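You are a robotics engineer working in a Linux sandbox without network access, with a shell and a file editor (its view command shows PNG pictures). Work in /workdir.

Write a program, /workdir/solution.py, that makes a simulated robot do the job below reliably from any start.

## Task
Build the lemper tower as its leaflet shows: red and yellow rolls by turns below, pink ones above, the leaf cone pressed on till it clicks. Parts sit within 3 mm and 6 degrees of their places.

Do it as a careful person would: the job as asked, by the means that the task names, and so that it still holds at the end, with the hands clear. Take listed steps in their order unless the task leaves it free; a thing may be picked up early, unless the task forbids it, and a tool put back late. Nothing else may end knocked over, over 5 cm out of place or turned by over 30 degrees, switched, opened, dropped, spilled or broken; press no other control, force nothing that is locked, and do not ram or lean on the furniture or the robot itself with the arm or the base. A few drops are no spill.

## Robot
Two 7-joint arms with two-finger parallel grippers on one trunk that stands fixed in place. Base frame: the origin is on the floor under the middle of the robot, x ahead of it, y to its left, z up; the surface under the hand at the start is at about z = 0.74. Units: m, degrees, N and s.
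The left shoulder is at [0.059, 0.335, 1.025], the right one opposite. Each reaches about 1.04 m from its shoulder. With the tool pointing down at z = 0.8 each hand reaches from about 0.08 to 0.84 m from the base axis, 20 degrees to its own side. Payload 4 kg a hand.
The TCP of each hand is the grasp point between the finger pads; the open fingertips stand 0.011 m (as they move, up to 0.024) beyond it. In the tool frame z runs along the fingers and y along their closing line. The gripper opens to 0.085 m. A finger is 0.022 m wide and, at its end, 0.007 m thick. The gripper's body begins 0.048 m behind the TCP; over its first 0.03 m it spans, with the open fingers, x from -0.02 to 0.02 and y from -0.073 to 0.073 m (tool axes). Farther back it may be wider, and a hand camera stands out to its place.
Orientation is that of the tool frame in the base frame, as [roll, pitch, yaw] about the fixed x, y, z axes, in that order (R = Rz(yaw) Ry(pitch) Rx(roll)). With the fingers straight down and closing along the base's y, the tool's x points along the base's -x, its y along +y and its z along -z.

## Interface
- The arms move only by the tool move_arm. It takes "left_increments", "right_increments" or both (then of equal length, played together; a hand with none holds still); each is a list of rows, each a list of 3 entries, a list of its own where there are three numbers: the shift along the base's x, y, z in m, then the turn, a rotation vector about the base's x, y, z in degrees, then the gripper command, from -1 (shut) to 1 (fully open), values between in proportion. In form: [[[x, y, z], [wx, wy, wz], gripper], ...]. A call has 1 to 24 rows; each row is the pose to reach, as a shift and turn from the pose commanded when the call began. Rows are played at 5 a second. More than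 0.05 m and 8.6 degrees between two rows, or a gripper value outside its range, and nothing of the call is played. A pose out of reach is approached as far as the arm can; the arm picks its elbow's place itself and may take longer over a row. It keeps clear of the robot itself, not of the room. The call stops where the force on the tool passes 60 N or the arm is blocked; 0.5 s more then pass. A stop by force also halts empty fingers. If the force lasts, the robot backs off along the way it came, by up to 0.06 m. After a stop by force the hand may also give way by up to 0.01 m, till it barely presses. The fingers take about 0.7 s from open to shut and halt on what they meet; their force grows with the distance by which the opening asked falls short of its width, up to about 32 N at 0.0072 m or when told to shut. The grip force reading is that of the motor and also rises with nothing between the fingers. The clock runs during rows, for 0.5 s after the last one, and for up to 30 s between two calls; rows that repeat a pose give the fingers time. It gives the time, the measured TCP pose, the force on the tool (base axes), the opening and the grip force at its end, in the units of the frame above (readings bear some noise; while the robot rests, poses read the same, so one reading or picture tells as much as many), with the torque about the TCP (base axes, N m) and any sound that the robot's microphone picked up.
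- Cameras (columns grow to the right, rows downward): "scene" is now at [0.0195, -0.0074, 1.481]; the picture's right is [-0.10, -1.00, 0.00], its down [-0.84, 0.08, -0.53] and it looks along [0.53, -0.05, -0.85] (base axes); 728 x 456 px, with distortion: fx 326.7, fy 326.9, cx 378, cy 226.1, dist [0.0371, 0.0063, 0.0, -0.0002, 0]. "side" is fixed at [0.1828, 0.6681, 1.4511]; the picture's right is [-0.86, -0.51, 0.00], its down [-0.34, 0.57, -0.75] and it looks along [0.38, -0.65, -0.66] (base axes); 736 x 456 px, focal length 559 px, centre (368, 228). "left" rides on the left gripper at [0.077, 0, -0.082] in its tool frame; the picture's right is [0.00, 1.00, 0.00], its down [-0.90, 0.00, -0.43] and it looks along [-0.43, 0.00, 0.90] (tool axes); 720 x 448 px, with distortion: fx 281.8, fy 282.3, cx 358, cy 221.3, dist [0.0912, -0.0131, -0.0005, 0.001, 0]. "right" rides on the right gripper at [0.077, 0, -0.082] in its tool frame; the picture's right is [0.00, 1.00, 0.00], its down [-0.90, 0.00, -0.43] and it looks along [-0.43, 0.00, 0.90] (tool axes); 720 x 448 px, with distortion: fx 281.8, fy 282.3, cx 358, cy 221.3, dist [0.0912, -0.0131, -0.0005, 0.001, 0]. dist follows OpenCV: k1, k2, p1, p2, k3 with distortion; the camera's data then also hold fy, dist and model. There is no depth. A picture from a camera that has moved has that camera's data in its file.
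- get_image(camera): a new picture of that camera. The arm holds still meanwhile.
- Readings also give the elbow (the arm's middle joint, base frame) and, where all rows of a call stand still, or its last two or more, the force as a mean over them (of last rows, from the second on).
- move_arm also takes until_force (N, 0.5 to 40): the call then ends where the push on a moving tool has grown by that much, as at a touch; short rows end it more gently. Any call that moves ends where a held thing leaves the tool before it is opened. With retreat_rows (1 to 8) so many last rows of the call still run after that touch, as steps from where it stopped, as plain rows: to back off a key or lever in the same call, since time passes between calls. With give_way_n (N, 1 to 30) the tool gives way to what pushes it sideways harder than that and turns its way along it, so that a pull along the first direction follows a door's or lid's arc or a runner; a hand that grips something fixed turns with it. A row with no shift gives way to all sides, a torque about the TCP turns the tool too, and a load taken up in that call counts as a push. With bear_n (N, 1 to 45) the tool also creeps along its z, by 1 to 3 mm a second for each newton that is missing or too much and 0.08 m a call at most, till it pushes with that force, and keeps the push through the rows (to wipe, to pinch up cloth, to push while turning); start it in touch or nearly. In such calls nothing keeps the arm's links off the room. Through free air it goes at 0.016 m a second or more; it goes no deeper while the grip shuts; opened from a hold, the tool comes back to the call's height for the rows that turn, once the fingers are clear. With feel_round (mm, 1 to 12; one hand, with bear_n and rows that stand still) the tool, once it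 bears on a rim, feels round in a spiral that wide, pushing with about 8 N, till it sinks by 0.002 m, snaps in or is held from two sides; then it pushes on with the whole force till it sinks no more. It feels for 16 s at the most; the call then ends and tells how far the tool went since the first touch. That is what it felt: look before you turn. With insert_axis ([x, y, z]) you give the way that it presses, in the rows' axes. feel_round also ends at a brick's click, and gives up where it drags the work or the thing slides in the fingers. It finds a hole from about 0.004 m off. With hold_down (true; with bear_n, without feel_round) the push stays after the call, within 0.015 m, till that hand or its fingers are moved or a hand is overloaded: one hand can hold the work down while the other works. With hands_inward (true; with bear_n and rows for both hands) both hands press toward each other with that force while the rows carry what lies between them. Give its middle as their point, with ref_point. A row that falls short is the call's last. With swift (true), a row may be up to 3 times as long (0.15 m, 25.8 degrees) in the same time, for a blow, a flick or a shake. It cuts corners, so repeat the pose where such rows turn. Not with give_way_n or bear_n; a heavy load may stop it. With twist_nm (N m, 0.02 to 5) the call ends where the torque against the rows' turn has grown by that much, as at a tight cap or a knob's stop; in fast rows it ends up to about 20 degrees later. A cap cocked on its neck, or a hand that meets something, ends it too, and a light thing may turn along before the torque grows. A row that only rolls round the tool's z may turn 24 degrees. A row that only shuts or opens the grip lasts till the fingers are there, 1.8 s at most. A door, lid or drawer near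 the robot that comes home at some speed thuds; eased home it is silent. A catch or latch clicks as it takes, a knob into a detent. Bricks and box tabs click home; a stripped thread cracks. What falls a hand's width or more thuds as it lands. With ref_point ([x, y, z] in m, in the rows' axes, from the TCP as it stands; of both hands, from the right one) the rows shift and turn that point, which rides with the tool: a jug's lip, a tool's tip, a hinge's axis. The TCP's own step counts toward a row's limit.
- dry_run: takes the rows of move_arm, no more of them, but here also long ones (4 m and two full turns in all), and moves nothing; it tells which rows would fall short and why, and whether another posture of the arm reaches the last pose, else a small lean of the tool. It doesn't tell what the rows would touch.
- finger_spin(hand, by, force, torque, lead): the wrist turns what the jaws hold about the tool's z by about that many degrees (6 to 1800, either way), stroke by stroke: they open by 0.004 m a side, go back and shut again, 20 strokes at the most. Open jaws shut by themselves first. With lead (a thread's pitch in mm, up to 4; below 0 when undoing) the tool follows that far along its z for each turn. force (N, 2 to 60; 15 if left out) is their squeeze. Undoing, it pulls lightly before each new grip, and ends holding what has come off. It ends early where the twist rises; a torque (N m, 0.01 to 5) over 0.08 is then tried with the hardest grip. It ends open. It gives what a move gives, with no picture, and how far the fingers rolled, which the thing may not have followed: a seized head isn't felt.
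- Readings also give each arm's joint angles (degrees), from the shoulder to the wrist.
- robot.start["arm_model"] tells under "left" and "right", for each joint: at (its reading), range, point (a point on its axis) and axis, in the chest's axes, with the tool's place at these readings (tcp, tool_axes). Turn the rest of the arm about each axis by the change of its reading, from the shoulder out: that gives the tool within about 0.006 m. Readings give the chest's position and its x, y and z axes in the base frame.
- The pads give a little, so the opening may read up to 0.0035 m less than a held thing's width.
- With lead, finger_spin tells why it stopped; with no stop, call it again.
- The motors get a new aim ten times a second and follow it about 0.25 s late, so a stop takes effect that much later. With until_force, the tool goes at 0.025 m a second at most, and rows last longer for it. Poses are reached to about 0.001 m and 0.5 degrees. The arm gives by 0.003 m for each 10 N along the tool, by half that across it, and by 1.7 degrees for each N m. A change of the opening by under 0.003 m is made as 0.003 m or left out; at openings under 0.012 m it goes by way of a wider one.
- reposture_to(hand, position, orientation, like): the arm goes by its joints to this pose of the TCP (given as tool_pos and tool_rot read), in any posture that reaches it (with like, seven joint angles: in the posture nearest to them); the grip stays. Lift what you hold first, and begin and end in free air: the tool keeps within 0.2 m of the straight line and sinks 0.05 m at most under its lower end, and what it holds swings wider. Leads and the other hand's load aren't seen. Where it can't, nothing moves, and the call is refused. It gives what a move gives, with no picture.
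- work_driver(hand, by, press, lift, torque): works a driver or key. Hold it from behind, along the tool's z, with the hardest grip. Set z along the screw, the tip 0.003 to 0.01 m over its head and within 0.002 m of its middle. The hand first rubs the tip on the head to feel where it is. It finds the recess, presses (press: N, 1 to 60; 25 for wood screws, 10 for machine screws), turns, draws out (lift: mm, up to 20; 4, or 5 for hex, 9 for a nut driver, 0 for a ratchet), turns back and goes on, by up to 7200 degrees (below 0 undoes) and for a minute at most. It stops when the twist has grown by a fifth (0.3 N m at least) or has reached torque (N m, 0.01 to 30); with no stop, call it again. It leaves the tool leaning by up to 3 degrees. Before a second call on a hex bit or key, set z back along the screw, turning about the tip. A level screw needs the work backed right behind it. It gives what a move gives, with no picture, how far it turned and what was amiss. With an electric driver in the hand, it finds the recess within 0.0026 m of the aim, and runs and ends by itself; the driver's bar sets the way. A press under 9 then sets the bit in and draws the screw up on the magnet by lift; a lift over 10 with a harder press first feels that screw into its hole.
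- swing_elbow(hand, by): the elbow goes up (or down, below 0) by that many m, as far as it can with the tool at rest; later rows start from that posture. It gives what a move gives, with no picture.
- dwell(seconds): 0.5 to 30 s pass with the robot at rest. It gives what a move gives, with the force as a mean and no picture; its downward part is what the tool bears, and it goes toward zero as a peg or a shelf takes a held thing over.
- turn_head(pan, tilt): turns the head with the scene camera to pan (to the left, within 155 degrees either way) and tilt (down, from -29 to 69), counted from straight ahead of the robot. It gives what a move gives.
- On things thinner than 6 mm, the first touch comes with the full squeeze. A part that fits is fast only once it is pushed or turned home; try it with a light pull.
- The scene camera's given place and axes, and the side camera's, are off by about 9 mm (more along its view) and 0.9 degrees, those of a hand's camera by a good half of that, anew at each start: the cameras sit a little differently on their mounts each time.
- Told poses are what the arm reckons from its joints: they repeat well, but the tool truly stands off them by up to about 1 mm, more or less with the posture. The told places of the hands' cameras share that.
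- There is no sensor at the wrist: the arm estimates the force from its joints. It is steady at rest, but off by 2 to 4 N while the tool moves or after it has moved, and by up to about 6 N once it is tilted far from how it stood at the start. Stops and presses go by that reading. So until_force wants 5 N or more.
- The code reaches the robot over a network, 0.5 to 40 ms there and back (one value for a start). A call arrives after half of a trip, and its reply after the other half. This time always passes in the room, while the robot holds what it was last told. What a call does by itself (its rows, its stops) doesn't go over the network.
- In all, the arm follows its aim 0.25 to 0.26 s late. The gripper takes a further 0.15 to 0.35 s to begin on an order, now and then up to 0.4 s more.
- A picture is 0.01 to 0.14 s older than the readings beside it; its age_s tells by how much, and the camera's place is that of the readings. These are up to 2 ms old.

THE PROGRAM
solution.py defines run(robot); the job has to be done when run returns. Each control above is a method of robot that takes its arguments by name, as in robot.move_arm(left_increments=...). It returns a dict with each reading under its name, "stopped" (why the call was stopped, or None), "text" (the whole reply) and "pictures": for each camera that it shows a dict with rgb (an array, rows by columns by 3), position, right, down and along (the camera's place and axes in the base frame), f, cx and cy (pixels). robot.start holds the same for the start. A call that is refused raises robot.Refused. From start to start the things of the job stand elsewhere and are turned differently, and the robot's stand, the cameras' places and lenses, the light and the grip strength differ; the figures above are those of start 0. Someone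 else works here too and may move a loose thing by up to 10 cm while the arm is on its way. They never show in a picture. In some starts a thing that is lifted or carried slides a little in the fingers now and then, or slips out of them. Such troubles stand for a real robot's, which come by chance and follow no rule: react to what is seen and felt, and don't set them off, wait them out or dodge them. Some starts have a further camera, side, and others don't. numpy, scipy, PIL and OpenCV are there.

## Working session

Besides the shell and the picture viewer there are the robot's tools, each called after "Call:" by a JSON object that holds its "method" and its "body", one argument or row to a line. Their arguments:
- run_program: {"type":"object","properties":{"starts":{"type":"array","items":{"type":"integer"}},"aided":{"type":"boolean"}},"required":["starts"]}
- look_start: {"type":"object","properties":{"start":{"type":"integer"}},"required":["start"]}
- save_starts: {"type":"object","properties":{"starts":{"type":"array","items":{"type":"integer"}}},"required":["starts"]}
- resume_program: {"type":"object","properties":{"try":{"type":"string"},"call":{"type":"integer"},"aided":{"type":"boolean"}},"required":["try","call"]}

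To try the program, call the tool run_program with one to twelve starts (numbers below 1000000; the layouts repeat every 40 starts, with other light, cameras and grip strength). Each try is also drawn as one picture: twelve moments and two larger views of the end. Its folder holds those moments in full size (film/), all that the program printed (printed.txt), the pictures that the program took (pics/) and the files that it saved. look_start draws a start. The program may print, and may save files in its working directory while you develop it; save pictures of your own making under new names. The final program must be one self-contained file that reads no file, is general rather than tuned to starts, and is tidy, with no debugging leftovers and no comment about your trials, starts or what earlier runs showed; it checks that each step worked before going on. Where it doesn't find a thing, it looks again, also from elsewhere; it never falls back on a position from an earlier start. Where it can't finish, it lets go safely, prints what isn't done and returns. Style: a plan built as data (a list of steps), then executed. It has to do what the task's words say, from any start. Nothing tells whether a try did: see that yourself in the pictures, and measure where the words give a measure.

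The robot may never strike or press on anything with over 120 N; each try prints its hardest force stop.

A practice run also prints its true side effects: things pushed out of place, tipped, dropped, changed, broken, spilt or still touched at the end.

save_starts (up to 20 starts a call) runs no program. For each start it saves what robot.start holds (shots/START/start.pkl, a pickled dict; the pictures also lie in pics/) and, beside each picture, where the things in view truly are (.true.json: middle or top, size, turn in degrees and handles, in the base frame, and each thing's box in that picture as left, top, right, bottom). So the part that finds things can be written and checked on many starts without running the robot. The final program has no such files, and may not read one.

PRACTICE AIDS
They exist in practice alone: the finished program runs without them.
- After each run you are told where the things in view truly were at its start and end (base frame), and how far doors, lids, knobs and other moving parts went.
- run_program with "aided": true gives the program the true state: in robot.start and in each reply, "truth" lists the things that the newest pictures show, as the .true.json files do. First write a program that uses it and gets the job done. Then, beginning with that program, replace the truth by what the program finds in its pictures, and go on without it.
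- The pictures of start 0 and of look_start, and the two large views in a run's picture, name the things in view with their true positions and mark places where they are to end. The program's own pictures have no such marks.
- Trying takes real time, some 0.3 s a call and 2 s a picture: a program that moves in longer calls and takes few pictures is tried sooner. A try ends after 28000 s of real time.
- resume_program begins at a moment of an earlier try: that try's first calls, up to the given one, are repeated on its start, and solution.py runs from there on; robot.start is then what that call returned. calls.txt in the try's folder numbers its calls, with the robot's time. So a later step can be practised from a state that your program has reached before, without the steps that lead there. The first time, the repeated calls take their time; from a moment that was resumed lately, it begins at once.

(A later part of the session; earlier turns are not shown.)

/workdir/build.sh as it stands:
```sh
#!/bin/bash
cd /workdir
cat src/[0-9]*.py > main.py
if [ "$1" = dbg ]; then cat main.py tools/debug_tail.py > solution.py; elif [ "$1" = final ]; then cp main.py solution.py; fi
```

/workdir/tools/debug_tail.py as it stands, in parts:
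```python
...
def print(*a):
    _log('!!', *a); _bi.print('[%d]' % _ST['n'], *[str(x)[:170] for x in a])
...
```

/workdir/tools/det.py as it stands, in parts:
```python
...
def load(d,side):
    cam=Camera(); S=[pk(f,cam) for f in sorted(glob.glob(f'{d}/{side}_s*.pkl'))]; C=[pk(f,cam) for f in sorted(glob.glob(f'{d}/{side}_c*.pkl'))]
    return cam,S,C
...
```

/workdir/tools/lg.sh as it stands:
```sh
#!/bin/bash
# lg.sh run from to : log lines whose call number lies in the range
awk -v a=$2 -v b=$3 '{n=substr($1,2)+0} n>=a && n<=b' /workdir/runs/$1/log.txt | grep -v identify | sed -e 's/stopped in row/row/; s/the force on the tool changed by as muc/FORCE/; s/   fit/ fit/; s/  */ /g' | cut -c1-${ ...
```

```bash
cd /workdir; sed -n 135,250p src/50_arm.py; cat tools/grips.py
```

```text
        self.grip, self.width, self.calibrated, self.heard = OPEN, 0.0, False, ""
        self.take(robot.start)
        self.aim = self.tool

    def take(self, reply):
        """Keeps the readings of a reply."""
        def reading(name):
            return np.array(reply[f"{self.side}_{name}"], float)
        self.heard += str(reply.get("heard", ""))
        self.tool = pose(reading("tool_pos"), Rotation.from_euler("xyz", reading("tool_rot"), True).as_matrix())
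        self.joints, self.force = reading("joint angles"), reading("force")
        self.opening, self.squeeze = float(reading("opening")), float(reading("grip_force"))

    def play(self, poses, **options):
        """One call of move_arm; returns why it ended early, or None."""
        grip = float(np.clip(2 * self.grip / OPEN - 1, -1, 1))
        rows = [[(p[:3, 3] - self.aim[:3, 3]).tolist(), rotvec(self.aim, p).tolist(), grip] for p in poses]
        reply = self.robot.move_arm(**{f"{self.side}_increments": rows}, **options)
        self.take(reply)
        stopped = reply["stopped"]
        if not stopped and (distance(self.tool, poses[-1]) > 0.006 or swing(self.tool, poses[-1]) > 3):
            stopped = "it fell short of the pose"
        self.aim = self.tool if stopped else between(poses[-1], self.tool, 0.3)
        return stopped

    def move(self, waypoints, step=0.04, **options):
        """Goes straight through the waypoints, also if its load slides; returns why it was stopped, or None."""
        poses = [self.aim] + subdivide(self.aim, waypoints, step, 7.5)
        poses = [between(*poses[:2], 0.35), *poses[1:-1], between(*poses[-2:], 0.7), poses[-1], poses[-1]]
        slides = 0
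        while poses:
            count = int(np.ceil(len(poses) / np.ceil(len(poses) / 22)))
            stopped = self.play(poses[:count], **options)
            if stopped:
                slides += 1
                if "left the tool" not in stopped or slides > 6 or not self.holds(3):
                    return stopped
                count = int(np.argmin([distance(self.tool, p) + swing(self.tool, p) / 200 for p in poses[:count]]))
            poses = poses[count:]
        return None

    def go(self, waypoints, **options):
        """Like move, for a way that has to be free."""
        stopped = self.move(waypoints, **options)
        if stopped:
            raise Trouble(f"the {self.side} arm was stopped: {stopped}")

    def feel(self, target, force):
        """Goes slowly to the pose; false if something stops the hand before it."""
        resting = self.force
        for _ in range(4):
            before = self.tool
            stopped = self.move([target], step=0.01, until_force=force)
            if not stopped:
                return True
            if ("force" not in stopped or np.linalg.norm(self.force - resting) > force - 1
                    or distance(before, self.tool) < 0.002 or distance(self.tool, target) < 0.004):
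                break
        return distance(self.tool, target) < 0.002

    def press(self, force, rows, **options):
        """Bears straight down with the force."""
        self.play([self.aim] * rows, bear_n=force, insert_axis=[0, 0, -1], **options)
        self.aim = self.tool

    def set_grip(self, opening, readings=1):
        """Moves the fingers and waits till they rest for so many readings; squeeze is then the mean of these."""
        self.grip, squeezes = opening, []
        for _ in range(readings + 8):
            gap = self.opening
            stopped = self.play([self.aim] * 3)
            squeezes = [*squeezes, self.squeeze] if not stopped and abs(self.opening - gap) < 0.0006 else []
            if len(squeezes) == readings:
                self.squeeze = float(np.mean(squeezes))
                break

    def grasp(self, width, soft):
        """Takes a soft thing so lightly that it bears the jaws' overshoot; tighter only if it hardly presses back."""
        self.width = width
        if not soft:
            return self.set_grip(0.0)
        for share in (0.80, 0.775, 0.75):
            self.set_grip(share * width + OVERSHOOT, 4)
            if self.squeeze > 0.9:
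                break
            self.set_grip(width + 0.006)

    def holds(self, readings=0):
        """Whether the fingers press on the thing that they took; a faint squeeze is read anew."""
        if readings or self.squeeze < 0.6:
            self.set_grip(self.grip, readings or 3)
        return 0.7 * self.width < self.opening < 1.15 * self.width and self.squeeze > 0.35

    def reposture(self, target):
        """Goes by its joints to the pose, in the posture that suits it best."""
        angles = Rotation.from_matrix(target[:3, :3]).as_euler("xyz", degrees=True)
        try:
            self.take(self.robot.reposture_to(
                hand=self.side, position=target[:3, 3].tolist(), orientation=angles.tolist(),
                like=self.kinematics.best_posture(target).tolist()))
        except self.robot.Refused as refusal:
            raise Trouble(f"the {self.side} arm cannot change its posture: {refusal}")
        self.aim = self.tool

    def upright(self, position, yaw):
        """A pose with the fingers down; position and yaw are the left arm's, and mirrored for the right."""
        return shifted(turn(Z, yaw * self.outward) @ DOWN, np.multiply(position, (1, self.outward, 1)))

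    def hubs(self):
        """Poses in free air at which the arm may change its posture."""
        return [self.upright(HUB, yaw) for yaw in range(60, 301, 60)]

    def look(self):
        picture = self.robot.get_image(camera=self.side)["pictures"][self.side]
        return View(picture, self.camera, self.tool, self.opening)

import pickle,sys,numpy as np
for run in sys.argv[1:]:
    r=pickle.load(open(f'/workdir/runs/{run}/rec.pkl','rb'))[1]
    print(run); cur=None; out=[]
    for i,(n,kw,rep) in enumerate(r):
        if n!='move_arm': continue
        s='left' if 'left_increments' in kw else 'right'
        g=(kw[s+'_increments'][-1][2]+1)/2*85
        key=(s,round(g,1))
        if key!=cur:
            if out: print('  ',' '.join(out))
            out=[]; cur=key
            if 25<g<33 or (47<g<49.5 and rep[s+'_grip_force']>1): out=['[%d]%s %.1f:'%(i+1,s[0],g)]
        if out: out.append('%.1f/%.1f%s'%(rep[s+'_opening']*1000,rep[s+'_grip_force'],'!' if 'left the tool' in (rep['stopped'] or '') else ''))
```

```bash
cd /workdir && tools/lg.sh 034_start18 80 160 170 | grep -v "fit#" | head -70
```

```text
[81 p26] set_grip op 0.0351 squeeze 0.1
[83 p26] set_grip op 0.0444 squeeze 0.1
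[88 p26] set_grip op 0.0344 squeeze 0.1
[90 p26] set_grip op 0.0444 squeeze 0.1
[95 p26] set_grip op 0.0332 squeeze 0.1
[97 p26] set_grip op 0.0444 squeeze 0.1
[100 p26] set_grip op 0.0444 squeeze 0.1
[100 p26] !! Trouble: the fingers did not get hold of the red roll.
[103 p26] set_grip op 0.0444 squeeze 0.0
[106 p26] set_grip op 0.0444 squeeze 0.0
[109 p26] set_grip op 0.0444 squeeze 0.1
[112 p26] set_grip op 0.0444 squeeze 0.0
[114 p26] set_grip op 0.0524 squeeze 0.0
[115 p26] forget red roll(0.5959 0.3367 0.7661 t0.4 h86.1)
[124 p29] search red roll 3 views -> ['(0.5997 0.4161 0.7668 t0.7 h92.4)']
[124 p29] choose == red roll left cost 1.4 w38 (0.600 0.416 0.782 lean 1 cam 2)->(0.439 0.068 0.794 lean 0 cam -180) 
[127 p30] recognise red roll (0.5993 0.4173 0.7654 t0.6 h92.1) merit 0.78 band 1.00
[129 p30] move {'until_force': 5} [0.5989, 0.4172, 0.7823] F [0.3, 0.6, 0.8] op 0.0524 0.1 
[134 p30] set_grip op 0.0360 squeeze 0.7
[136 p30] set_grip op 0.0435 squeeze 0.0
[137 p30] move {} [0.5989, 0.4171, 0.7817] F [1.0, 0.6, 1.5] op 0.0356 0.1 row 3 (left hand): the held thing left the tool; the comman 
[141 p30] set_grip op 0.0356 squeeze 0.0
[143 p30] set_grip op 0.0448 squeeze 0.1
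[144 p30] move {} [0.5987, 0.4171, 0.7819] F [1.0, 0.6, 1.5] op 0.0433 1.1 row 3 (left hand): the held thing left the tool; the comman 
[149 p30] set_grip op 0.0344 squeeze 0.8
[151 p30] set_grip op 0.0440 squeeze 0.1
[154 p30] set_grip op 0.0440 squeeze 0.1
[154 p30] !! Trouble: the fingers did not get hold of the red roll.
[157 p30] set_grip op 0.0440 squeeze 0.1
[160 p30] set_grip op 0.0440 squeeze 0.1
```

```bash
cd /workdir && cat > tools/grips.py <<'E'
import pickle,sys,numpy as np
for run in sys.argv[1:]:
    r=pickle.load(open(f'/workdir/runs/{run}/rec.pkl','rb'))[1]
    print(run); cur=None; out=[]
    for i,(n,kw,rep) in enumerate(r):
        if n!='move_arm': continue
        s='left' if 'left_increments' in kw else 'right'
        g=(kw[s+'_increments'][-1][2]+1)/2*85
        key=(s,round(g,1))
        if key!=cur:
            if out: print('  ',' '.join(out[:14]))
            out=[]; cur=key
            if 28<g<36 or (49.5<g<53 and abs(g-52)>.1 and abs(g-50)>.1): out=['[%d]%s %.1f:'%(i+1,s[0],g)]
        if out: out.append('%.1f/%.1f%s'%(rep[s+'_opening']*1000,rep[s+'_grip_force'],'!' if 'left the tool' in (rep['stopped'] or '') else ''))
E
python3 tools/grips.py 034_start18 034_start49 034_start55; tools/lg.sh 034_start18 66 80 170 | grep -v "fit#"
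```

```text
034_start18
   [51]r 35.2: 35.6/1.2 35.6/1.7 35.6/1.2 35.6/0.9 35.6/0.8 35.6/1.4 35.6/0.6 35.6/0.5 35.6/1.7 35.6/0.9 35.6/1.1 35.6/0.8 35.6/1.2
   [77]l 35.2: 35.1/0.0 35.1/0.1 35.1/0.1 35.1/0.0 35.1/0.1
   [84]l 34.2: 34.4/0.0 34.4/0.1 34.4/0.0 34.4/0.0 34.4/0.1
   [91]l 33.3: 33.2/0.1 33.2/0.0 33.2/0.1 33.2/0.1 33.2/0.1
   [130]l 35.2: 35.6/1.2 36.0/0.7 36.0/0.7 35.6/1.2 36.0/0.4
   [137]l 34.2: 35.6/0.1! 35.6/0.0 35.6/0.0 35.6/0.0 35.6/0.1
   [144]l 33.3: 43.3/1.1! 33.6/0.1 34.0/1.2 34.4/0.7 34.4/0.7 34.4/0.8
   [183]l 35.2: 35.6/1.2 35.6/1.1 35.6/1.4 35.6/1.8 35.6/1.6 35.6/0.7 35.6/1.3 35.6/1.2 35.6/0.9 35.6/0.5 35.6/1.7! 35.6/0.7 35.6/1.0
   [210]l 35.2: 35.6/0.1 35.6/0.2 35.6/0.0 35.6/0.0 35.6/0.4
   [217]l 34.2: 34.9/0.3 34.9/0.1 34.9/0.2 34.9/0.1 34.9/0.1
   [224]l 33.3: 34.0/1.0 34.0/0.4 34.0/0.7 34.0/1.2 34.0/1.0
   [262]l 35.2: 35.1/0.1 35.1/0.0 35.1/0.0 35.1/0.0 35.1/0.0
   [269]l 34.2: 34.4/0.4 34.4/0.3 34.4/0.3 34.4/0.7 34.4/0.5
   [276]l 33.3: 33.6/0.3 33.6/0.5 33.6/0.7 33.6/0.3 34.0/0.9
   [315]l 35.2: 35.1/0.0 35.1/0.0 35.1/0.1 35.1/0.1 35.1/0.1
   [322]l 34.2: 34.4/0.0 34.4/0.2 34.4/0.3 34.4/0.3 34.4/0.3
   [329]l 33.3: 33.6/0.3 34.0/0.9 34.0/0.7 34.0/0.8 34.0/0.8
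   [368]l 35.2: 34.9/0.7 34.9/0.2 34.9/0.6 34.9/0.3 34.9/0.3
   [375]l 34.2: 34.4/1.0 34.4/1.3 34.0/0.6 34.4/0.9 34.4/0.9 34.4/1.1 34.4/1.3 34.4/1.0 34.4/0.8 34.4/1.0 34.4/1.1
   [397]l 35.2: 35.6/0.7 35.6/1.3 35.6/1.1 35.6/0.8 35.6/0.9 35.6/0.9 35.6/0.8 35.6/1.3 35.6/1.3 35.6/1.1
   [418]l 35.2: 35.1/9.2 36.0/1.7! 35.6/1.1 35.6/1.1 35.6/1.0 35.6/0.5 35.6/0.9 35.6/1.0 35.6/0.6 35.6/1.1 35.6/1.2 35.6/0.7
   [442]l 35.2: 36.0/1.0 36.0/1.1 36.0/1.0 36.0/1.3 36.0/1.5 36.0/1.5 36.0/1.3 36.0/0.7 36.0/1.3 36.0/1.3 36.0/1.0
   [512]l 35.2: 36.0/1.1 36.0/1.2 36.0/1.3 36.0/1.3 36.0/0.4 36.0/1.1 36.0/1.4 36.0/1.1 36.0/1.3 36.0/0.8! 36.0/1.0 36.0/1.4 36.0/1.1
   [538]l 35.2: 35.6/0.1! 36.0/0.1 35.6/0.4 35.6/0.3 35.6/1.1
   [545]l 34.2: 41.2/1.6! 35.1/0.7 35.1/0.7 35.1/0.5 35.1/1.1 35.1/0.7
   [553]l 33.3: 33.6/1.4 33.6/1.5 33.6/1.5 33.6/1.4 33.6/2.0 33.6/1.2 33.6/1.5 33.6/1.1 33.6/0.9 33.6/1.1 33.6/1.2
   [576]l 35.2: 37.9/0.1 35.6/0.8! 35.6/0.4 35.6/0.3 35.6/0.3 35.6/0.8
   [584]l 34.2: 34.9/1.1 34.9/1.4 34.9/1.2 34.9/0.9 34.9/0.5 34.9/1.0 34.9/0.9 34.9/0.8 34.9/0.7 34.9/1.5
034_start49
   [51]r 35.2: 35.9/1.3 35.9/1.3 35.9/1.3 35.9/1.5 35.9/1.6 35.7/0.9 35.7/1.1 35.7/1.1 35.7/0.9 35.9/1.5
   [75]l 35.2: 35.9/1.4 35.9/1.5 35.9/1.5 35.9/1.1 35.9/1.2 35.7/1.2 35.7/0.2 35.7/1.0 35.7/0.8 35.7/1.1 35.7/1.0
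   [98]l 35.2: 35.9/0.4! 35.7/0.6 35.7/1.1 35.7/0.8 35.7/1.0
   [105]l 34.2: 34.9/0.1! 35.3/0.7 35.3/0.7 34.9/1.6 34.9/0.7 35.3/0.7 35.3/0.8 34.9/0.7 34.9/0.4 35.3/1.5 35.3/1.4 34.9/0.9 34.9/0.9
   [130]l 35.2: 35.7/1.3 35.7/1.5 35.7/0.7 35.7/1.4 35.7/1.4 35.7/1.0 35.7/1.0 35.7/1.5 35.7/1.1 35.7/1.3
   [151]l 35.2: 38.9/0.5! 35.7/1.4 35.7/1.0 35.7/1.2 35.7/1.1 35.7/1.3 35.7/1.1 35.7/1.1 35.7/1.1 35.7/1.2 35.7/1.1
   [174]l 35.2: 43.3/0.0 35.7/0.6! 35.7/0.6 35.7/0.8 35.7/0.5 35.7/1.1
   [182]l 34.2: 34.9/0.0! 35.3/0.7 35.3/0.8 35.3/0.7 35.3/0.9
   [189]l 33.3: 33.6/1.2 33.6/0.6 33.6/0.9 33.6/1.0 33.6/0.8
   [228]l 35.2: 35.3/0.3 35.3/0.1 35.3/0.3 35.3/0.3 35.3/0.0
   [235]l 34.2: 34.9/1.3 34.9/1.4 34.9/1.4 34.9/1.0 34.9/0.9 34.9/0.7 34.9/1.0 34.9/1.4 34.9/0.5 34.9/0.5 34.9/1.2 34.9/0.7 34.4/0.0
   [282]l 35.2: 35.3/0.1 35.3/0.0 35.3/0.0 35.3/0.0 35.3/0.0
   [289]l 34.2: 34.9/1.1 34.9/1.3 34.9/0.7 34.9/1.5 34.9/1.2 34.9/1.4 34.9/0.8 34.9/0.4 34.9/0.9 34.9/0.6 34.9/0.6 34.9/1.1 34.9/0.7
   [369]l 35.2: 34.9/1.4 35.3/1.5 35.3/1.4 35.3/1.7 35.3/2.0 34.9/1.8 34.9/1.7 34.9/1.4 34.9/1.9 34.9/1.7 34.9/1.3
   [391]l 35.2: 35.7/1.2 35.7/1.3 35.7/1.4 35.7/1.7 35.7/0.9 35.7/1.0 35.7/1.1 35.7/0.7 35.7/1.5 35.7/1.5
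   [412]l 35.2: 35.9/1.0 35.9/0.9 35.9/0.7 35.9/1.2 35.9/0.8
   [419]l 34.2: 34.4/2.3 34.4/2.4 34.4/1.9 34.4/1.9 34.4/1.5 34.4/1.8 34.4/2.0 34.4/1.5 34.4/2.1 34.4/1.9 34.4/2.1
034_start55
   [52]l 35.2: 35.7/1.2 35.7/1.2 35.7/1.4 35.7/1.7 35.7/1.4 35.7/0.5 35.7/0.8 35.7/0.5 35.7/1.0 35.7/1.2 35.7/0.9 35.7/1.0 35.7/1.2
   [77]l 35.2: 34.5/3.3 34.5/3.6 34.5/3.7 34.5/2.4 34.5/3.0 34.0/2.4 34.0/2.2 34.0/2.3 34.0/2.4 34.0/2.5 34.0/2.6! 34.0/1.8 34.0/2.3
   [106]l 32.0: 30.8/2.7 30.8/2.4 30.8/2.2 30.8/2.5 30.8/1.7 30.8/2.7 30.8/2.9
   [133]r 32.0: 32.0/0.0! 32.0/0.0 32.0/0.4 32.0/0.1 32.0/0.2
   [140]r 31.1: 31.5/1.1 31.5/1.3 31.5/1.1 31.5/1.0 31.5/0.7 31.5/0.9 31.5/1.0 31.5/0.8 31.5/0.4 31.5/1.1 31.5/1.1 31.5/1.3 31.5/0.6
   [167]l 52.8: 53.6/2.3 53.6/2.0! 53.1/1.3 53.1/1.7 53.1/1.1 53.1/0.8 53.1/1.2 53.1/1.1 53.1/0.9 53.1/1.2 53.1/0.9 53.1/1.4
   [202]l 35.2: 35.7/1.5 35.7/1.0 35.7/1.9 35.7/1.1 35.7/1.5 35.7/1.0 35.7/1.5
   [226]l 35.2: 35.7/1.3 35.7/1.4 35.7/1.1 35.7/1.3 35.7/1.3 35.7/0.7 35.7/1.1 35.7/0.7 35.7/1.3 35.7/1.0
   [252]l 35.2: 35.7/1.9 35.7/1.0 35.7/1.7 35.7/1.2 35.7/1.1 35.7/0.7 35.7/1.1 35.7/1.0 35.7/1.7 35.7/0.9
   [273]l 35.2: 35.7/1.5! 35.2/1.3 35.2/2.0 35.2/1.6 35.2/1.3 35.2/2.0 35.2/1.4 35.2/1.3 35.2/1.3 35.2/1.7 35.2/1.0
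   [298]l 52.8: 54.1/2.5 54.1/2.3 54.1/2.3 54.1/2.3 54.1/2.7 53.6/2.3 54.1/2.3 53.1/2.3 53.1/2.2 53.1/2.4 53.1/2.8 53.1/1.7
   [324]l 52.8: 54.1/2.6 54.1/2.9 54.1/2.1 54.1/2.3 54.1/2.7 54.1/1.5 54.1/2.4 54.1/1.8 54.1/1.8 54.1/1.8 54.1/2.3
   [346]l 35.2: 32.9/2.4 32.9/2.8 32.9/3.3 32.9/3.3 32.9/3.2 32.9/3.1 32.9/3.6 32.9/2.8 32.9/3.2 32.9/2.9 32.9/3.3
   [417]l 35.2: 35.7/1.2 35.7/1.2 35.7/1.2 35.7/1.3 35.7/1.1 35.7/1.6 35.2/0.1! 35.2/0.1 35.2/0.0 35.2/0.0 35.2/0.1 35.2/0.0 35.2/0.1
   [457]l 35.2: 35.7/1.4 35.7/1.4 35.7/1.3 35.7/1.5 35.7/1.1 35.7/1.0 35.7/1.6 35.7/1.2 35.7/1.0 35.7/1.6
   [478]l 35.2: 35.7/0.0! 35.7/0.1 35.7/0.0 35.7/0.0 35.7/0.0
   [485]l 34.2: 34.7/0.6 34.7/0.9 34.7/1.1 34.7/0.7 34.7/0.8
   [492]l 33.3: 31.5/2.0 31.5/1.5 31.5/1.9 31.5/1.3 31.5/2.3 34.5/0.1! 34.5/0.0 34.5/0.0 34.5/0.0 34.5/0.1 34.5/0.2 34.5/0.0 34.5/0.1
   [530]l 35.2: 35.7/0.8 35.7/0.8 35.7/1.2 35.7/0.9 35.7/1.5 35.7/0.4 35.7/1.0 35.7/1.2 35.7/1.0 35.7/1.5 35.7/0.7 35.7/1.2 35.7/1.0
   [554]l 35.2: 35.7/0.0 35.7/0.0 35.7/0.1 35.7/0.0 35.7/0.1
   [561]l 34.2: 34.7/1.0 34.7/0.1 34.7/0.7 34.7/0.1 34.7/0.6
   [568]l 33.3: 32.0/1.5 32.0/1.5 32.0/1.4 32.0/1.5 32.0/1.8 32.0/1.4 32.0/1.8 32.0/1.0 32.0/0.9 32.0/1.3 32.0/0.9
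[66 p24] TRUE red party roll [0.551, 0.133, 0.778] yaw 150.0 tilt 0
[66 p24] move {'until_force': 5} [0.5495, 0.1327, 0.792] F [1.4, 0.7, 1.2] op 0.0356 1.2 
[68 p24] set_grip op 0.0517 squeeze 0.1
[70 p25] recognise red roll (0.5487 0.1320 0.7764 t0.2 h150.3) merit 0.78 band 1.00
[70 p25] check OK red roll d[-0.4 -0.1 0. ] misfit 0.14
[70 p25] choose == red roll left cost 3.4 w38 (0.595 0.337 0.781 lean 0 cam -5)->(0.439 0.068 0.794 lean 0 cam -180) 
[74 p26] recognise red roll (0.5957 0.3371 0.7651 t0.6 h86.0) merit 0.74 band 1.00
[75 p26] TRUE red party roll [0.599, 0.418, 0.766] yaw -88.0 tilt 0
[76 p26] move {'until_force': 5} [0.5958, 0.3367, 0.7814] F [0.4, 0.1, 0.1] op 0.0524 0.1 
```

```bash
cd /workdir && for f in tools/griptest*.py tools/mkgrip.sh tools/gstat.py; do echo "## $f"; cat $f; done | cut -c1-200; ls runs | grep -E "^0(2[3-9]|30)" | tr '\n' ' '
```

```text
## tools/griptest.py


def run(robot):
    import time
    out = open('grips.txt', 'w')
    st = {}
    class R:
        start, Refused = robot.start, robot.Refused
        def __getattr__(s, name):
            def call(**kw):
                rep = getattr(robot, name)(**kw)
                if name == 'move_arm': st['rep'] = rep
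                return rep
            return call
    b = Builder(R(), make_plan())
    b.survey()
    rng = np.random.default_rng(1)
    def say(arm, thing, tag):
        rep = st['rep']; T = rep.get('truth'); T = T['things'] if isinstance(T, dict) else T
        t = min((t for t in T if 'roll' in t['name']), key=lambda t: np.linalg.norm(np.array(t['centre']) - thing.middle))
        loc = apply(inverse(arm.tool), t['centre']) * 1000
        out.write('  %s t%.1f ask %.1f op %.1f sq %.1f F%s loc%s dyaw %.0f tilt %s %s %s\n' % (tag, rep['t'], arm.grip * 1000, arm.opening * 1000, arm.squeeze, arm.force, loc.round(1), wrap(t['yaw'] -
    rolls = [t for t in b.things if t.shape.soft]
    for i, thing in enumerate(rolls):
        pl = Planner(b.arms, b.terrain, thing, b.without(thing))
        hs = [(h.cost, k, h) for k, h in pl.holds(thing.pose).items() if abs(thing.shape.grips[k[1]].width - .038) < 1e-4 and thing.shape.grips[k[1]].cost == 0]
        if not hs: continue
        _, (arm, k), h = min(hs, key=lambda x: x[0])
        b.use(arm); arm.grip = 0.052
        try:
            b.travel(arm, backed(h.tool, STANDOFF)); v = arm.look()
            place, merit = recognise(thing.shape, thing.pose, [v], b.without(thing), (0.006, 0.006, 0.002, 3, 3, 10))
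            if merit < .5: continue
            place = b.terrain.rested(thing.shape, place)
            arm.go([place @ inverse(thing.pose) @ h.tool])
        except Trouble as t:
            continue
        asked = (31.3, 30.3, 29.3)[i % 3]
        centre = arm.aim
        out.write('roll %d %s %s asked %.1f\n' % (i, thing.shape.name, thing.middle.round(3), asked))
        bad = 0
        def note():
            rep = st['rep']; dt = rep['t'] - st.get('t', 0); st['t'] = rep['t']
            return '%.1f/%.1f(%.1f)%s ' % (arm.opening * 1000, arm.squeeze, dt, '!' if rep['stopped'] else '')
        for rep in range(12):
            arm.grip = rng.choice([0.052, 0.048, 0.0505])
            tgt = centre @ pose((0, rng.uniform(-.001, .001), 0)) @ turn(Z, rng.uniform(-2, 2))
            arm.play([arm.aim, tgt, tgt]); line = '  %.1f: ' % (arm.grip * 1000) + note()
            if rep >= 9:
                arm.grip = 0.041; arm.play([arm.aim]); line += 'step ' + note()
            arm.grip = asked / 1000
            arm.play([arm.aim] * 3); line += 'close ' + note()
            if rep % 3 == 0:
                here = arm.aim
                arm.play([shifted(here, z * Z) for z in (.005, .015, .03, .03, .03, .015, .005, .001, .001)]); line += 'lift ' + note()
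            out.write(line + '\n'); out.flush()
            if arm.squeeze < 2:
                bad += 1
                if bad == 2: break
        arm.set_grip(0.052); arm.go([backed(arm.aim, STANDOFF)])
## tools/griptest2.py


def run(robot):
    out = open('grips.txt', 'w')
    st = {}
    class R:
        start, Refused = robot.start, robot.Refused
        def __getattr__(s, name):
            def call(**kw):
                rep = getattr(robot, name)(**kw)
                if name == 'move_arm': st['rep'] = rep
                return rep
            return call
    b = Builder(R(), make_plan())
    b.survey()
    rng = np.random.default_rng(1)
    rolls = [t for t in b.things if t.shape.soft]
    n = 0
    for i, thing in enumerate(rolls):
        styles = STYLES[n % len(STYLES)]
        width = styles[0][3] if len(styles[0]) > 3 else 38
        pl = Planner(b.arms, b.terrain, thing, b.without(thing))
        hs = [(h.cost, k, h) for k, h in pl.holds(thing.pose).items() if abs(thing.shape.grips[k[1]].width - width / 1000) < 1e-4]
        if not hs: continue
        _, (arm, k), h = min(hs, key=lambda x: x[0])
        opening = thing.shape.grips[k].opening
        b.use(arm); arm.grip = opening
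        try:
            b.travel(arm, backed(h.tool, STANDOFF)); v = arm.look()
            place, merit = recognise(thing.shape, thing.pose, [v], b.without(thing), (0.006, 0.006, 0.002, 3, 3, 10))
            if merit < .5: continue
            place = b.terrain.rested(thing.shape, place)
            arm.go([place @ inverse(thing.pose) @ h.tool])
        except Trouble as t:
            continue
        n += 1
        centre = arm.aim
        out.write('\nroll %d %s %s %s lean %.0f' % (i, arm.side, thing.shape.name, thing.middle.round(3), 180 - tilt(centre)))
        def note():
            rep = st['rep']; dt = rep['t'] - st.get('t', 0); st['t'] = rep['t']
            return '%.1f/%.1f(%.1f)%s ' % (arm.opening * 1000, arm.squeeze, dt, '!' if rep['stopped'] else '')
        bad = 0
        for style in styles:
            asked, rows, lift = style[:3]
            out.write('\n %s: ' % (style,))
            for rep in range(REPS):
                arm.grip = opening
                tgt = centre @ pose((0, rng.uniform(-.001, .001), 0)) @ turn(Z, rng.uniform(-2, 2))
                arm.set_grip(opening); arm.go([backed(tgt, 0.02)]); arm.feel(tgt, 5); note()
                if isinstance(asked, tuple):
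                    for a in asked[:-1]:
                        arm.grip = a / 1000; arm.play([arm.aim]); note()
                    arm.grip = asked[-1] / 1000
                else: arm.grip = asked / 1000
                stopped = arm.play([shifted(arm.aim, lift / 1000 * Z)] * rows); line = note()
                if stopped or arm.squeeze > 8 or float(line.split('(')[1][:3]) > 1.55 + .2 * rows:
                    bad += 1; arm.play([arm.aim] * 2); arm.play([arm.aim] * 2); line = '<' + line + note() + '> '
                out.write(line); out.flush()
                if bad >= 2: break
            if bad >= 2: break
        arm.set_grip(opening); arm.go([backed(arm.aim, STANDOFF)])
## tools/griptest3.py


def run(robot):
    out = open('grips.txt', 'w')
    st = {}
    class R:
        start, Refused = robot.start, robot.Refused
        def __getattr__(s, name):
            def call(**kw):
                rep = getattr(robot, name)(**kw)
                if name == 'move_arm': st['rep'] = rep
                return rep
            return call
    b = Builder(R(), make_plan())
    b.survey()
    rng = np.random.default_rng(1)
    rolls = [t for t in b.things if t.shape.soft]
    n = 0
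    for i, thing in enumerate(rolls):
        styles = STYLES[n % len(STYLES)]
        width = styles[0][3] if len(styles[0]) > 3 else 38
        pl = Planner(b.arms, b.terrain, thing, b.without(thing))
        hs = [(h.cost, k, h) for k, h in pl.holds(thing.pose).items() if abs(thing.shape.grips[k[1]].width - width / 1000) < 1e-4]
        if not hs: continue
        _, (arm, k), h = min(hs, key=lambda x: x[0])
        opening = thing.shape.grips[k].opening
        b.use(arm); arm.grip = opening
        try:
            b.travel(arm, backed(h.tool, STANDOFF)); v = arm.look()
            place, merit = recognise(thing.shape, thing.pose, [v], b.without(thing), (0.006, 0.006, 0.002, 3, 3, 10))
            if merit < .5: continue
            place = b.terrain.rested(thing.shape, place)
            arm.go([place @ inverse(thing.pose) @ h.tool])
        except Trouble as t:
            continue
        n += 1
        centre = arm.aim
        out.write('\nroll %d %s %s %s lean %.0f' % (i, arm.side, thing.shape.name, thing.middle.round(3), 180 - tilt(centre)))
        def note():
            rep = st['rep']; dt = rep['t'] - st.get('t', 0); st['t'] = rep['t']
            return '%.1f/%.1f(%.1f)%s ' % (arm.opening * 1000, arm.squeeze, dt, '!' if rep['stopped'] else '')
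        def loc():
            T = st['rep'].get('truth'); T = T['things'] if isinstance(T, dict) else T
            t = min((t for t in T if 'roll' in t['name']), key=lambda t: np.linalg.norm(np.array(t['centre']) - arm.tool[:3, 3]))
            return np.r_[apply(inverse(arm.tool), t['centre']) * 1000, t['tilt']]
        for style in styles:
            out.write('\n %s: ' % (style[0],))
            for rep in range(REPS):
                tgt = centre @ pose((0, rng.uniform(-.001, .001), 0)) @ turn(Z, rng.uniform(-2, 2))
                arm.set_grip(opening); arm.go([backed(tgt, 0.02)]); arm.feel(tgt, 5); note()
                arm.grip = style[0] / 1000
                line = ''
                for _ in range(4):
                    gap = arm.opening; stopped = arm.play([arm.aim] * 3); line += note()
                    if not stopped and abs(gap - arm.opening) < 0.0006: break
                a = loc()
                if rep % 2 == 0:
                    here = arm.aim; up = shifted(here, .07 * Z); far = shifted(turned(up, Z, 30), (0, -.1 * arm.outward, .02))
                    for way, step in (([shifted(here, .03 * Z)], .015), ([up, far], .03), ([up, shifted(here, .01 * Z)], .03)):
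                        for _ in range(3):
                            if not arm.move(way, step=step): break
                            line += 'STOP'
                    d = loc() - a
                    line += '-> %.1f/%.1f d%s' % (arm.opening * 1000, arm.squeeze, d.round(0).astype(int))
                    if np.abs(d[:3]).max() > 8: out.write(line + ' LOST'); break
                    arm.move([shifted(here, max(0, d[2]) / 1000 * Z)], step=.01); note()
                    centre = centre @ pose((d[0] / 1000, 0, 0))
                out.write('\n    ' + line); out.flush()
        arm.set_grip(opening); arm.go([backed(arm.aim, STANDOFF)])
## tools/griptest4.py


def run(robot):
    out = open('grips.txt', 'w')
    st = {}
    class R:
        start, Refused = robot.start, robot.Refused
        def __getattr__(s, name):
            def call(**kw):
                rep = getattr(robot, name)(**kw)
                if name == 'move_arm': st['rep'] = rep
                return rep
            return call
    b = Builder(R(), make_plan())
    b.survey()
    rng = np.random.default_rng(1)
    rolls = [t for t in b.things if t.shape.soft]
    n = 0
    for i, thing in enumerate(rolls):
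        styles = STYLES[n % len(STYLES)]
        width = styles[0][3] if len(styles[0]) > 3 else 38
        pl = Planner(b.arms, b.terrain, thing, b.without(thing))
        hs = [(h.cost, k, h) for k, h in pl.holds(thing.pose).items() if abs(thing.shape.grips[k[1]].width - width / 1000) < 1e-4]
        if not hs: continue
        _, (arm, k), h = min(hs, key=lambda x: x[0])
        opening = thing.shape.grips[k].opening
        b.use(arm); arm.grip = opening
        try:
            b.travel(arm, backed(h.tool, STANDOFF)); v = arm.look()
            place, merit = recognise(thing.shape, thing.pose, [v], b.without(thing), (0.006, 0.006, 0.002, 3, 3, 10))
            if merit < .5: continue
            place = b.terrain.rested(thing.shape, place)
            arm.go([place @ inverse(thing.pose) @ h.tool])
        except Trouble as t:
            continue
        n += 1
        centre = arm.aim
        out.write('\nroll %d %s %s %s lean %.0f' % (i, arm.side, thing.shape.name, thing.middle.round(3), 180 - tilt(centre)))
        def note():
            rep = st['rep']; dt = rep['t'] - st.get('t', 0); st['t'] = rep['t']
            return '%.1f/%.1f(%.1f)%s ' % (arm.opening * 1000, arm.squeeze, dt, '!' if rep['stopped'] else '')
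        sign = 1
        try:
          for rep in range(REPS):
            k = (rep + n) % len(styles); seq, dy, dyaw = styles[k]
            if dy or dyaw: sign = -sign
            tgt = centre @ pose((0, sign * dy / 1000, 0)) @ turn(Z, sign * dyaw)
            arm.set_grip(opening); arm.move([backed(tgt, 0.01)]); arm.feel(tgt, 5); note()
            rows = [[[0, 0, 0], [0, 0, 0], 2 * a / 85 - 1] for a in seq]
            r = b.arms[0].robot.move_arm(**{arm.side + '_increments': rows}); arm.take(r); arm.grip = seq[-1] / 1000
            if r['stopped']: arm.aim = arm.tool
            line = note(); arm.play([arm.aim] * 2); line += note()
            if '!' in line or arm.squeeze > 7: arm.play([arm.aim] * 4); line += note()
            centre = tgt
            out.write('\n S%d %s' % (k, line)); out.flush()
          arm.set_grip(opening); arm.move([backed(arm.aim, STANDOFF)])
        except Trouble: pass
## tools/mkgrip.sh
#!/bin/bash
cd /workdir; ./build.sh; (cat main.py; echo "STYLES, REPS = $1, $2"; cat tools/griptest${3:-2}.py) > solution.py
## tools/gstat.py
import sys,re,collections
for run in sys.argv[1:]:
    S=collections.defaultdict(list); first=None
    for l in open(f'/workdir/runs/{run}/grips.txt'):
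        if l.startswith('roll'): roll=l.split()[1]
        m=re.match(r' S(\d+) (.*)',l)
        if m:
            v=[(float(a),float(b),float(c),bool(d)) for a,b,c,d in re.findall(r'([\d.]+)/([\d.]+)\(([\d.]+)\)(!?)',m[2])]
            bad=any(x[3] for x in v) or abs(v[0][0]-v[-1][0])>1.1 or abs(v[0][1]-v[-1][1])>2.2 or v[0][2]>2.15
            S[m[1]].append((bad,roll,m[2],v))
    print(run)
    for k in sorted(S):
        ok=[x[3][-1] for x in S[k] if not x[0]]
        print(' S'+k,sum(x[0] for x in S[k]),'of',len(S[k]),'steady',' '.join('%.1f/%.1f'%x[:2] for x in ok[::3]))
        for x in S[k]:
            if x[0]: print('      r'+x[1],x[2])
023_start7 024_start22 025_start22 026_start22 027_start22 028_start22 029_start22 030_start22 
```

```bash
cd /workdir && cat > tools/gl.py <<'E'
import pickle,sys,numpy as np,glob,os
for d in sorted(glob.glob('/workdir/runs/'+sys.argv[1]+'*')):
    if not os.path.exists(d+'/rec.pkl'): continue
    r=pickle.load(open(d+'/rec.pkl','rb'))[1]; cur={}; out=[]; t=0
    for i,(n,kw,rep) in enumerate(r):
        if n=='move_arm':
            s='left' if 'left_increments' in kw else 'right'
            g=round((kw[s+'_increments'][-1][2]+1)/2*85,1)
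            if cur.get(s,0)>g+3 and (28<g<36 or abs(g-52.8)<.1) and len(kw[s+'_increments'])==3:
                nx=r[i+1][2]
                gl='left the tool' in (rep['stopped'] or '') or rep[s+'_opening']*1000>g+2 or rep[s+'_grip_force']>5 or 'left the tool' in (nx['stopped'] or '')
                out.append('%s%.2f%s'%(s[0],rep['t']-t,'*' if gl else ''))
            cur[s]=g
        if 't' in rep: t=rep['t']
    print(d.split('/')[-1][1:].replace('start',''),' '.join(out))
E
python3 tools/gl.py '03[1-4]'
```

```text
31_22 r1.50 l1.50 l2.00* r1.90 r1.70 r1.50 r1.70 l1.70 l1.30 l1.50 r1.60 r2.70* r1.90* r2.10 r2.00* r1.80
31_3 r1.30 r2.30* r1.60 l1.50 l2.00 l1.50 l1.50 l1.40 l1.50 l1.50 l1.30 l1.50 l1.50 l1.70 l1.50
31_4 l1.50 l1.80 l1.50 l1.70 l1.50 l1.70 l2.00 l1.50 l1.50 l1.60 l1.50 l1.60 l1.60 l1.60 l1.90 l1.50
31_7 l1.70 l1.60 l1.50 l1.50 l1.90* l1.50 l1.50 l1.50 l1.90*
32_14 r1.70 r1.90* r1.90* l1.70 l1.60 l1.70 l1.50 l1.70 l1.80 l1.70
32_25 r1.50 l1.50 l1.30 l1.80* l1.50 l1.70 l1.50 l1.50 l1.50 l1.60
32_28 r1.50 l1.50 l1.50 l1.90 l1.60 l2.20* l1.50 l1.50 l1.60 l2.00* l1.90* l1.50
32_31 r1.70 r1.50 l1.50 l1.70 l1.50 l1.50 l1.70 l1.70 r1.50
32_34 l1.50 l1.90* l1.50 l1.90* l2.00* l1.50 l2.10* l1.50 l1.50 l1.90* l1.50
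32_37 r1.70 l1.50 l2.10 l1.50 l1.50 l1.50 l1.50 l2.00* l1.50
32_38 r1.70 l1.50 l1.70 l1.70 l1.50 l1.30 l1.70 l1.50 l1.90
32_6 l1.50 l1.70 l1.50 l1.50 l1.50 l1.80* l1.50 l1.50 l1.70 l1.50
33_41 r1.50 l1.50 l2.10* l1.90* l2.20* l1.90* l2.00* l2.10* l2.40*
33_45 l2.40* l1.60 l1.70 l1.50 l1.50 l1.50 l1.50 l1.70 l1.50 l2.00* l1.50
33_48 r1.50 l1.70 l1.70 l1.70 l1.50 l1.50 l1.70 l1.50 l1.70 l1.70
33_49 r1.50 l1.60 l1.90* l1.70* l1.70 l1.50 l2.00* l2.20* l2.20* l1.70
33_50 r1.50 l1.60 l1.50 l1.80* l1.50 l1.50 r1.80 l1.60 l1.50 l2.10* l1.50 l1.50
33_51 r1.50 r1.40 l1.50 l1.90 l1.50 r1.50 r1.50 r1.50 l1.60
33_52 r1.50 r1.50 l1.70 l1.50 l1.70 l1.60 l1.50 l1.60 l1.50 l1.60 l1.90*
33_53 r1.70 l1.50 l1.50 l1.70 l1.50 l1.70 l1.70 l1.50 l2.00* l1.50
33_55 l1.60 l1.50 l1.60 l1.50 l1.60 l1.50 l1.60 l1.70 l1.70 l2.00 l2.00 l2.10* l2.10* l1.90* l2.00* l2.30 l2.00 l2.30 l2.10* l2.30 l2.30* l2.20* l2.00* l2.20 l2.10* l1.50 l2.00* l1.60 l1.50 l2.20* l1.60 l1.60 l1.50 l1.50 l1.90 l1.50
33_56 r1.50 r1.50 l1.50 l1.50 l1.50 r1.60 r1.60 r1.50 r1.50 l1.50
34_0 r1.50 r1.70 l1.50 l1.70 l1.50 r1.50 r1.70 r1.70 r1.50 r1.60 r1.90*
34_17 l1.50 l1.50 l1.70 l1.50 l1.50 l1.50 r1.50 l1.50 l1.60
34_18 r1.60 l1.60 l1.50 l1.50 l1.70 l2.10* l1.90* l1.60 l1.60 l1.50 l1.50 l1.60 l1.30 l1.50 l1.50 l1.30 l1.30 l1.80 l1.40 l1.60 l2.00* l1.60 l1.50 l2.20* l1.90* l1.60 l2.40* l1.60
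34_19 r1.70 r1.90* r2.00* r1.50 r1.50 l1.50 l1.50 l1.50 l1.70
34_2 l1.60 l1.60 l1.50 l2.10* l1.50 l1.80 l2.00* l1.50 l1.50 l1.50 l1.80
34_20 r1.50 l1.50 l1.50 l1.70 l1.50 l1.90 l1.50 l1.50 l1.70
34_49 r1.50 l1.50 l1.90* l1.80* l1.60 l1.90* l2.40* l2.00* l1.30 l1.50 l1.50 l1.50 l1.60 l1.70 l1.50 l1.50 l1.50
34_55 l1.50 l1.50 l1.90 r2.20* r1.50 l2.00* l1.50 l1.50 l1.50 l1.90* l1.70 l1.50 l1.50 l1.50 l1.50 l2.20* l1.50 l1.70 l1.60 l1.70 l1.50 l1.70
```

```bash
cd /workdir && for r in 023_start7 024_start22 025_start22 026_start22 027_start22 028_start22 029_start22 030_start22; do echo "## $r $(grep -h '^STYLES' runs/$r/solution.py | cut -c1-260)"; done; python3 tools/gstat.py 028_start22 029_start22 2>/dev/null | cut -c1-170 | head -50; python3 tools/grips.py 033_start41 | cut -c1-120;  grep "choose" runs/033_start41/log.txt | cut -c1-130 | head -12; cat tools/kymo.py | head -30
```

```text
## 023_start7 STYLES, REPS = [[(36,3,0),(35,3,0),(34,3,0),(33,3,0)],[(30.8,1,1.2),(30.8,1,0),(30.8,3,0)],[(28,3,0),(29,3,0),(30,3,0)]], 8
## 024_start22 STYLES, REPS = [[(30.8,1,1.5),(30.8,3,0)],[(30.8,3,2.5),(30.8,1,0)]], 10
## 025_start22 
## 026_start22 
## 027_start22 STYLES, REPS = [[(37,3,0)],[(36.3,3,0)],[(35.6,3,0)]], 8
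## 028_start22 STYLES, REPS = [[((30.8,)*3,0,0),((30.8,)*3,2.5,0),((30.8,)*3,0,5),((30.8,32.2,32.2),0,0)]], 16
## 029_start22 STYLES, REPS = [[((32,33.3,33.3),0,0),((32,33.3,33.3),1,0),((32,33.3,33.3),0,2)]], 12
## 030_start22 STYLES, REPS = [[((35.4,)*3,0,0),((35.4,)*3,1,1)],[((34.8,)*3,0,0),((34.8,)*3,1,1)],[((34.2,)*3,0,0),((34.2,)*3,1,1)]], 16
028_start22
 S0 7 of 36 steady 30.4/1.6 31.2/1.5 32.3/5.4 32.3/4.5 30.8/2.6 31.7/0.6 31.2/1.5 32.3/3.8 30.8/0.8 31.2/0.7
      r1 31.2/0.1(1.8)! 31.7/1.2(1.0) 31.7/0.5(1.3) 
      r1 31.2/0.1(2.1)! 31.7/0.8(0.9) 31.7/0.1(1.3) 
      r2 31.7/1.5(1.6) 33.2/0.0(1.7)! 31.2/1.8(1.3) 
      r5 31.2/0.4(2.3) 37.6/1.7(0.7)! 30.4/17.0(2.8) 
      r6 31.2/0.1(2.1)! 30.8/0.9(0.9) 30.8/0.6(1.3) 
      r7 31.9/4.6(2.4)! 31.9/4.6(0.9) 31.9/4.0(1.4) 
      r7 31.7/0.7(2.0)! 31.2/1.0(0.9) 31.2/0.9(1.3) 
 S1 12 of 36 steady 29.9/1.4 30.8/1.1 30.8/1.6 30.8/2.5 29.7/1.7 31.2/1.8 30.8/0.5 29.9/1.5
      r0 26.4/14.2(1.7) 31.7/1.2(0.7)! 31.2/0.9(1.3) 
      r0 31.2/0.6(2.1)! 30.8/0.7(0.9) 31.2/0.9(1.3) 
      r0 30.8/1.0(1.9)! 30.8/0.8(0.9) 30.8/1.3(1.3) 
      r1 31.2/0.6(1.9)! 30.8/0.8(0.9) 30.8/1.2(1.4) 
      r2 32.8/5.1(2.5)! 31.7/1.6(1.0) 31.7/2.2(1.3) 
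      r4 30.8/0.5(2.1)! 31.2/0.8(0.9) 31.2/0.7(1.3) 
      r5 26.0/12.2(2.2)! 31.2/1.7(1.0) 31.2/1.3(1.3) 
      r5 31.2/1.2(2.0)! 31.2/1.2(0.9) 31.2/1.2(1.3) 
      r6 31.7/2.5(2.6)! 32.3/3.5(0.9) 32.3/3.4(1.3) 
      r7 31.7/1.2(2.6)! 31.2/1.1(0.9) 31.2/1.2(1.3) 
      r8 33.7/6.6(2.4)! 31.7/0.0(1.3)! 31.7/1.0(1.3) 
      r8 31.2/0.6(2.0)! 31.2/1.7(0.9) 31.2/0.9(1.3) 
 S2 10 of 36 steady 30.4/1.4 31.2/1.3 31.7/2.4 32.8/4.4 31.2/2.4 31.2/0.9 31.2/1.4 30.4/2.1 30.4/1.5
      r1 26.8/15.4(1.7) 31.7/0.6(0.8)! 31.7/0.7(1.4) 
      r1 31.2/0.8(2.0)! 31.2/0.7(1.0) 31.2/2.0(1.3) 
      r1 31.2/1.2(2.4)! 30.8/1.2(0.9) 30.8/1.0(1.3) 
      r4 33.2/5.9(2.4)! 34.3/0.6(1.7)! 31.2/1.8(2.1) 
      r5 31.2/1.7(1.9)! 31.2/1.4(0.9) 31.2/1.6(1.3) 
      r6 32.8/5.1(2.4)! 31.7/0.4(1.4)! 31.7/1.1(1.3) 
      r6 31.2/0.1(2.1)! 31.7/0.7(0.9) 31.7/0.8(1.3) 
      r7 31.7/1.1(1.9)! 31.7/0.6(1.0) 31.2/1.2(1.3) 
      r7 31.2/1.0(2.0)! 30.8/1.3(0.9) 30.8/1.2(1.3) 
      r8 31.2/0.0(1.9)! 31.7/0.4(1.0) 31.7/1.0(1.3) 
 S3 7 of 36 steady 30.8/1.1 32.3/0.9 32.8/3.8 32.8/0.9 30.8/2.6 31.7/1.1 31.7/0.5 31.9/6.5 31.2/1.3 31.2/0.5
      r0 33.2/0.1(2.5) 33.2/0.0(0.9) 
      r0 32.8/0.0(2.3) 32.8/0.0(0.9) 
      r1 33.2/0.1(2.2) 33.2/0.0(0.9) 
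      r4 33.2/0.1(2.3) 33.7/0.1(0.9) 
      r7 33.7/0.1(2.2) 33.7/0.1(0.9) 
      r7 33.7/0.2(2.2) 33.7/0.1(1.0) 
      r7 33.2/0.1(2.2) 33.2/0.1(1.0) 
029_start22
 S0 1 of 36 steady 33.7/2.9 31.9/1.8 32.8/0.8 31.9/1.6 32.3/4.2 32.3/2.3 32.3/1.1 34.1/0.5 32.8/1.4 33.7/2.7 32.3/1.2 32.8/1.3
      r1 34.3/0.0(2.2) 32.3/2.5(1.8) 
 S1 4 of 36 steady 33.7/2.8 32.3/1.8 31.9/2.0 31.9/2.2 32.3/4.6 34.1/1.1 33.2/2.2 34.1/1.5 32.3/2.0 32.3/1.3 32.3/1.5
      r4 34.3/0.1(2.3) 34.3/0.0(0.9) 
      r4 34.3/0.0(2.4) 34.3/0.1(0.9) 
      r4 34.3/0.0(2.2) 34.3/0.1(0.9) 
      r8 33.2/0.2(2.6) 33.2/0.6(0.9) 
 S2 7 of 36 steady 33.7/3.2 32.3/0.9 31.9/2.4 33.7/3.3 34.1/1.2 32.8/1.4 32.8/2.4 32.3/1.2 33.7/0.9 34.1/0.1
033_start41
   [54]r 35.2: 36.1/1.6 36.1/1.6 36.1/1.2 35.7/2.0 35.7/1.1 35.7/1.6 35.7/1.4 35.7/1.8 35.7/1.4 35.7/1.4
   [77]l 35.2: 36.1/1.5 36.1/1.1 36.1/1.5 36.1/1.2 36.1/1.6 36.1/1.4 36.1/1.2 36.1/1.3 36.1/1.4 36.1/0.9 36.1/1.2
   [100]l 35.2: 36.1/0.0! 35.7/0.7 35.7/1.4 35.7/1.0 35.7/0.6 35.7/0.7 35.7/1.1 35.7/0.6 35.7/1.3 35.7/0.8 35.7/0.8
   [122]l 35.2: 35.7/2.2! 35.7/1.6 35.7/1.5 35.7/1.7 35.7/1.5 35.7/1.4 35.7/1.0 35.7/2.1 35.7/1.6 35.7/2.1
   [143]l 35.2: 38.0/0.0! 35.7/1.7 35.7/1.5 35.7/1.2 35.7/1.1 35.7/1.3 35.7/1.2 35.7/1.6 35.7/1.2 35.7/1.5 35.7/1.1 35.7
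   [167]l 35.2: 35.7/1.7! 35.7/2.0 35.7/1.0 35.7/1.2 35.7/1.9 35.7/1.2 35.7/1.5 35.7/1.4 35.7/1.1 35.7/1.5 35.7/1.6
   [238]l 35.2: 36.1/0.8! 35.7/1.5 35.7/0.7 35.7/0.9 35.7/0.7 35.7/0.5 35.7/0.9 35.7/0.7 35.7/0.8 35.7/1.1 35.7/0.6 35.7
   [262]l 35.2: 35.7/1.8! 35.7/1.5 35.7/1.9 35.7/1.6 35.7/1.5 35.7/2.0 35.7/1.5 35.7/1.9 35.7/1.0 35.7/1.2
   [283]l 35.2: 36.1/2.0! 35.7/1.5 35.7/1.6 35.7/1.9 35.7/1.6 35.7/1.4 35.7/1.1 35.7/1.5 35.7/1.7 35.7/1.6 35.7/1.5
[48 p20] choose == red roll right cost 1.3 w38 (0.347 0.277 0.781 lean 0 cam 29)->(0.490 0.174 0.794 lean 0 cam 59) 
[70 p25] choose == red roll left cost 3.3 w38 (0.459 0.465 0.781 lean 0 cam 2)->(0.379 0.112 0.794 lean 0 cam 179) 
[94 p30] choose == red roll left cost 1.4 w38 (0.553 0.374 0.782 lean 1 cam -38)->(0.487 0.047 0.793 lean 0 cam -61) 
[117 p35] choose == yellow roll left cost 1.4 w38 (0.455 0.293 0.781 lean 1 cam 1)->(0.526 0.109 0.794 lean 0 cam -1) 
[138 p40] choose == yellow roll left cost 1.6 w38 (0.544 0.498 0.781 lean 1 cam 7)->(0.418 0.175 0.794 lean 0 cam 119) 
[161 p45] choose == yellow roll left cost 3.0 w38 (0.343 0.372 0.786 lean 13 cam -151)->(0.411 0.044 0.798 lean 15 cam 59) 
[184 p50] choose == spacer left cost 9.8 w25 (0.576 -0.311 0.768 lean 40 cam 177)->(0.452 0.125 0.816 lean 50 cam -91) 
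[204 p55] choose == upper tier left cost 1.1 w25 (0.450 -0.128 0.794 lean 1 cam 59)->(0.453 0.111 0.863 lean 0 cam 179) 
[212 p58] choose == upper tier left cost 1.1 w25 (0.450 -0.128 0.794 lean 1 cam 59)->(0.452 0.111 0.864 lean 0 cam 179) 
[232 p64] choose == pink roll left cost 1.7 w38 (0.546 0.284 0.781 lean 0 cam -73)->(0.502 0.110 0.860 lean 0 cam -1) 
[257 p69] choose == pink roll left cost 1.7 w38 (0.436 0.376 0.782 lean 2 cam -36)->(0.430 0.152 0.860 lean 0 cam -61) 
[278 p74] choose == pink roll left cost 2.0 w38 (0.356 0.518 0.781 lean 3 cam -136)->(0.426 0.070 0.859 lean 0 cam -121) 
import pickle,numpy as np,cv2,sys
K=pickle.load(open(f'/workdir/runs/{sys.argv[1]}/k.pkl','rb'))
cols=[]
for seq in K:
    k=np.array([im[128:134,40:210].mean(0) for a,im in seq])
    cols.append(cv2.resize(np.clip(k*2,0,255).astype(np.uint8),None,fx=1.8,fy=9,interpolation=cv2.INTER_NEAREST))
while len(cols)%4: cols.append(cols[0]*0)
cv2.imwrite('/workdir/view/a.png',np.vstack([np.vstack([np.hstack(cols[i:i+4]),np.zeros((6,cols[0].shape[1]*4,3),np.uint8)]) for i in range(0,len(cols),4)])[...,::-1])
```

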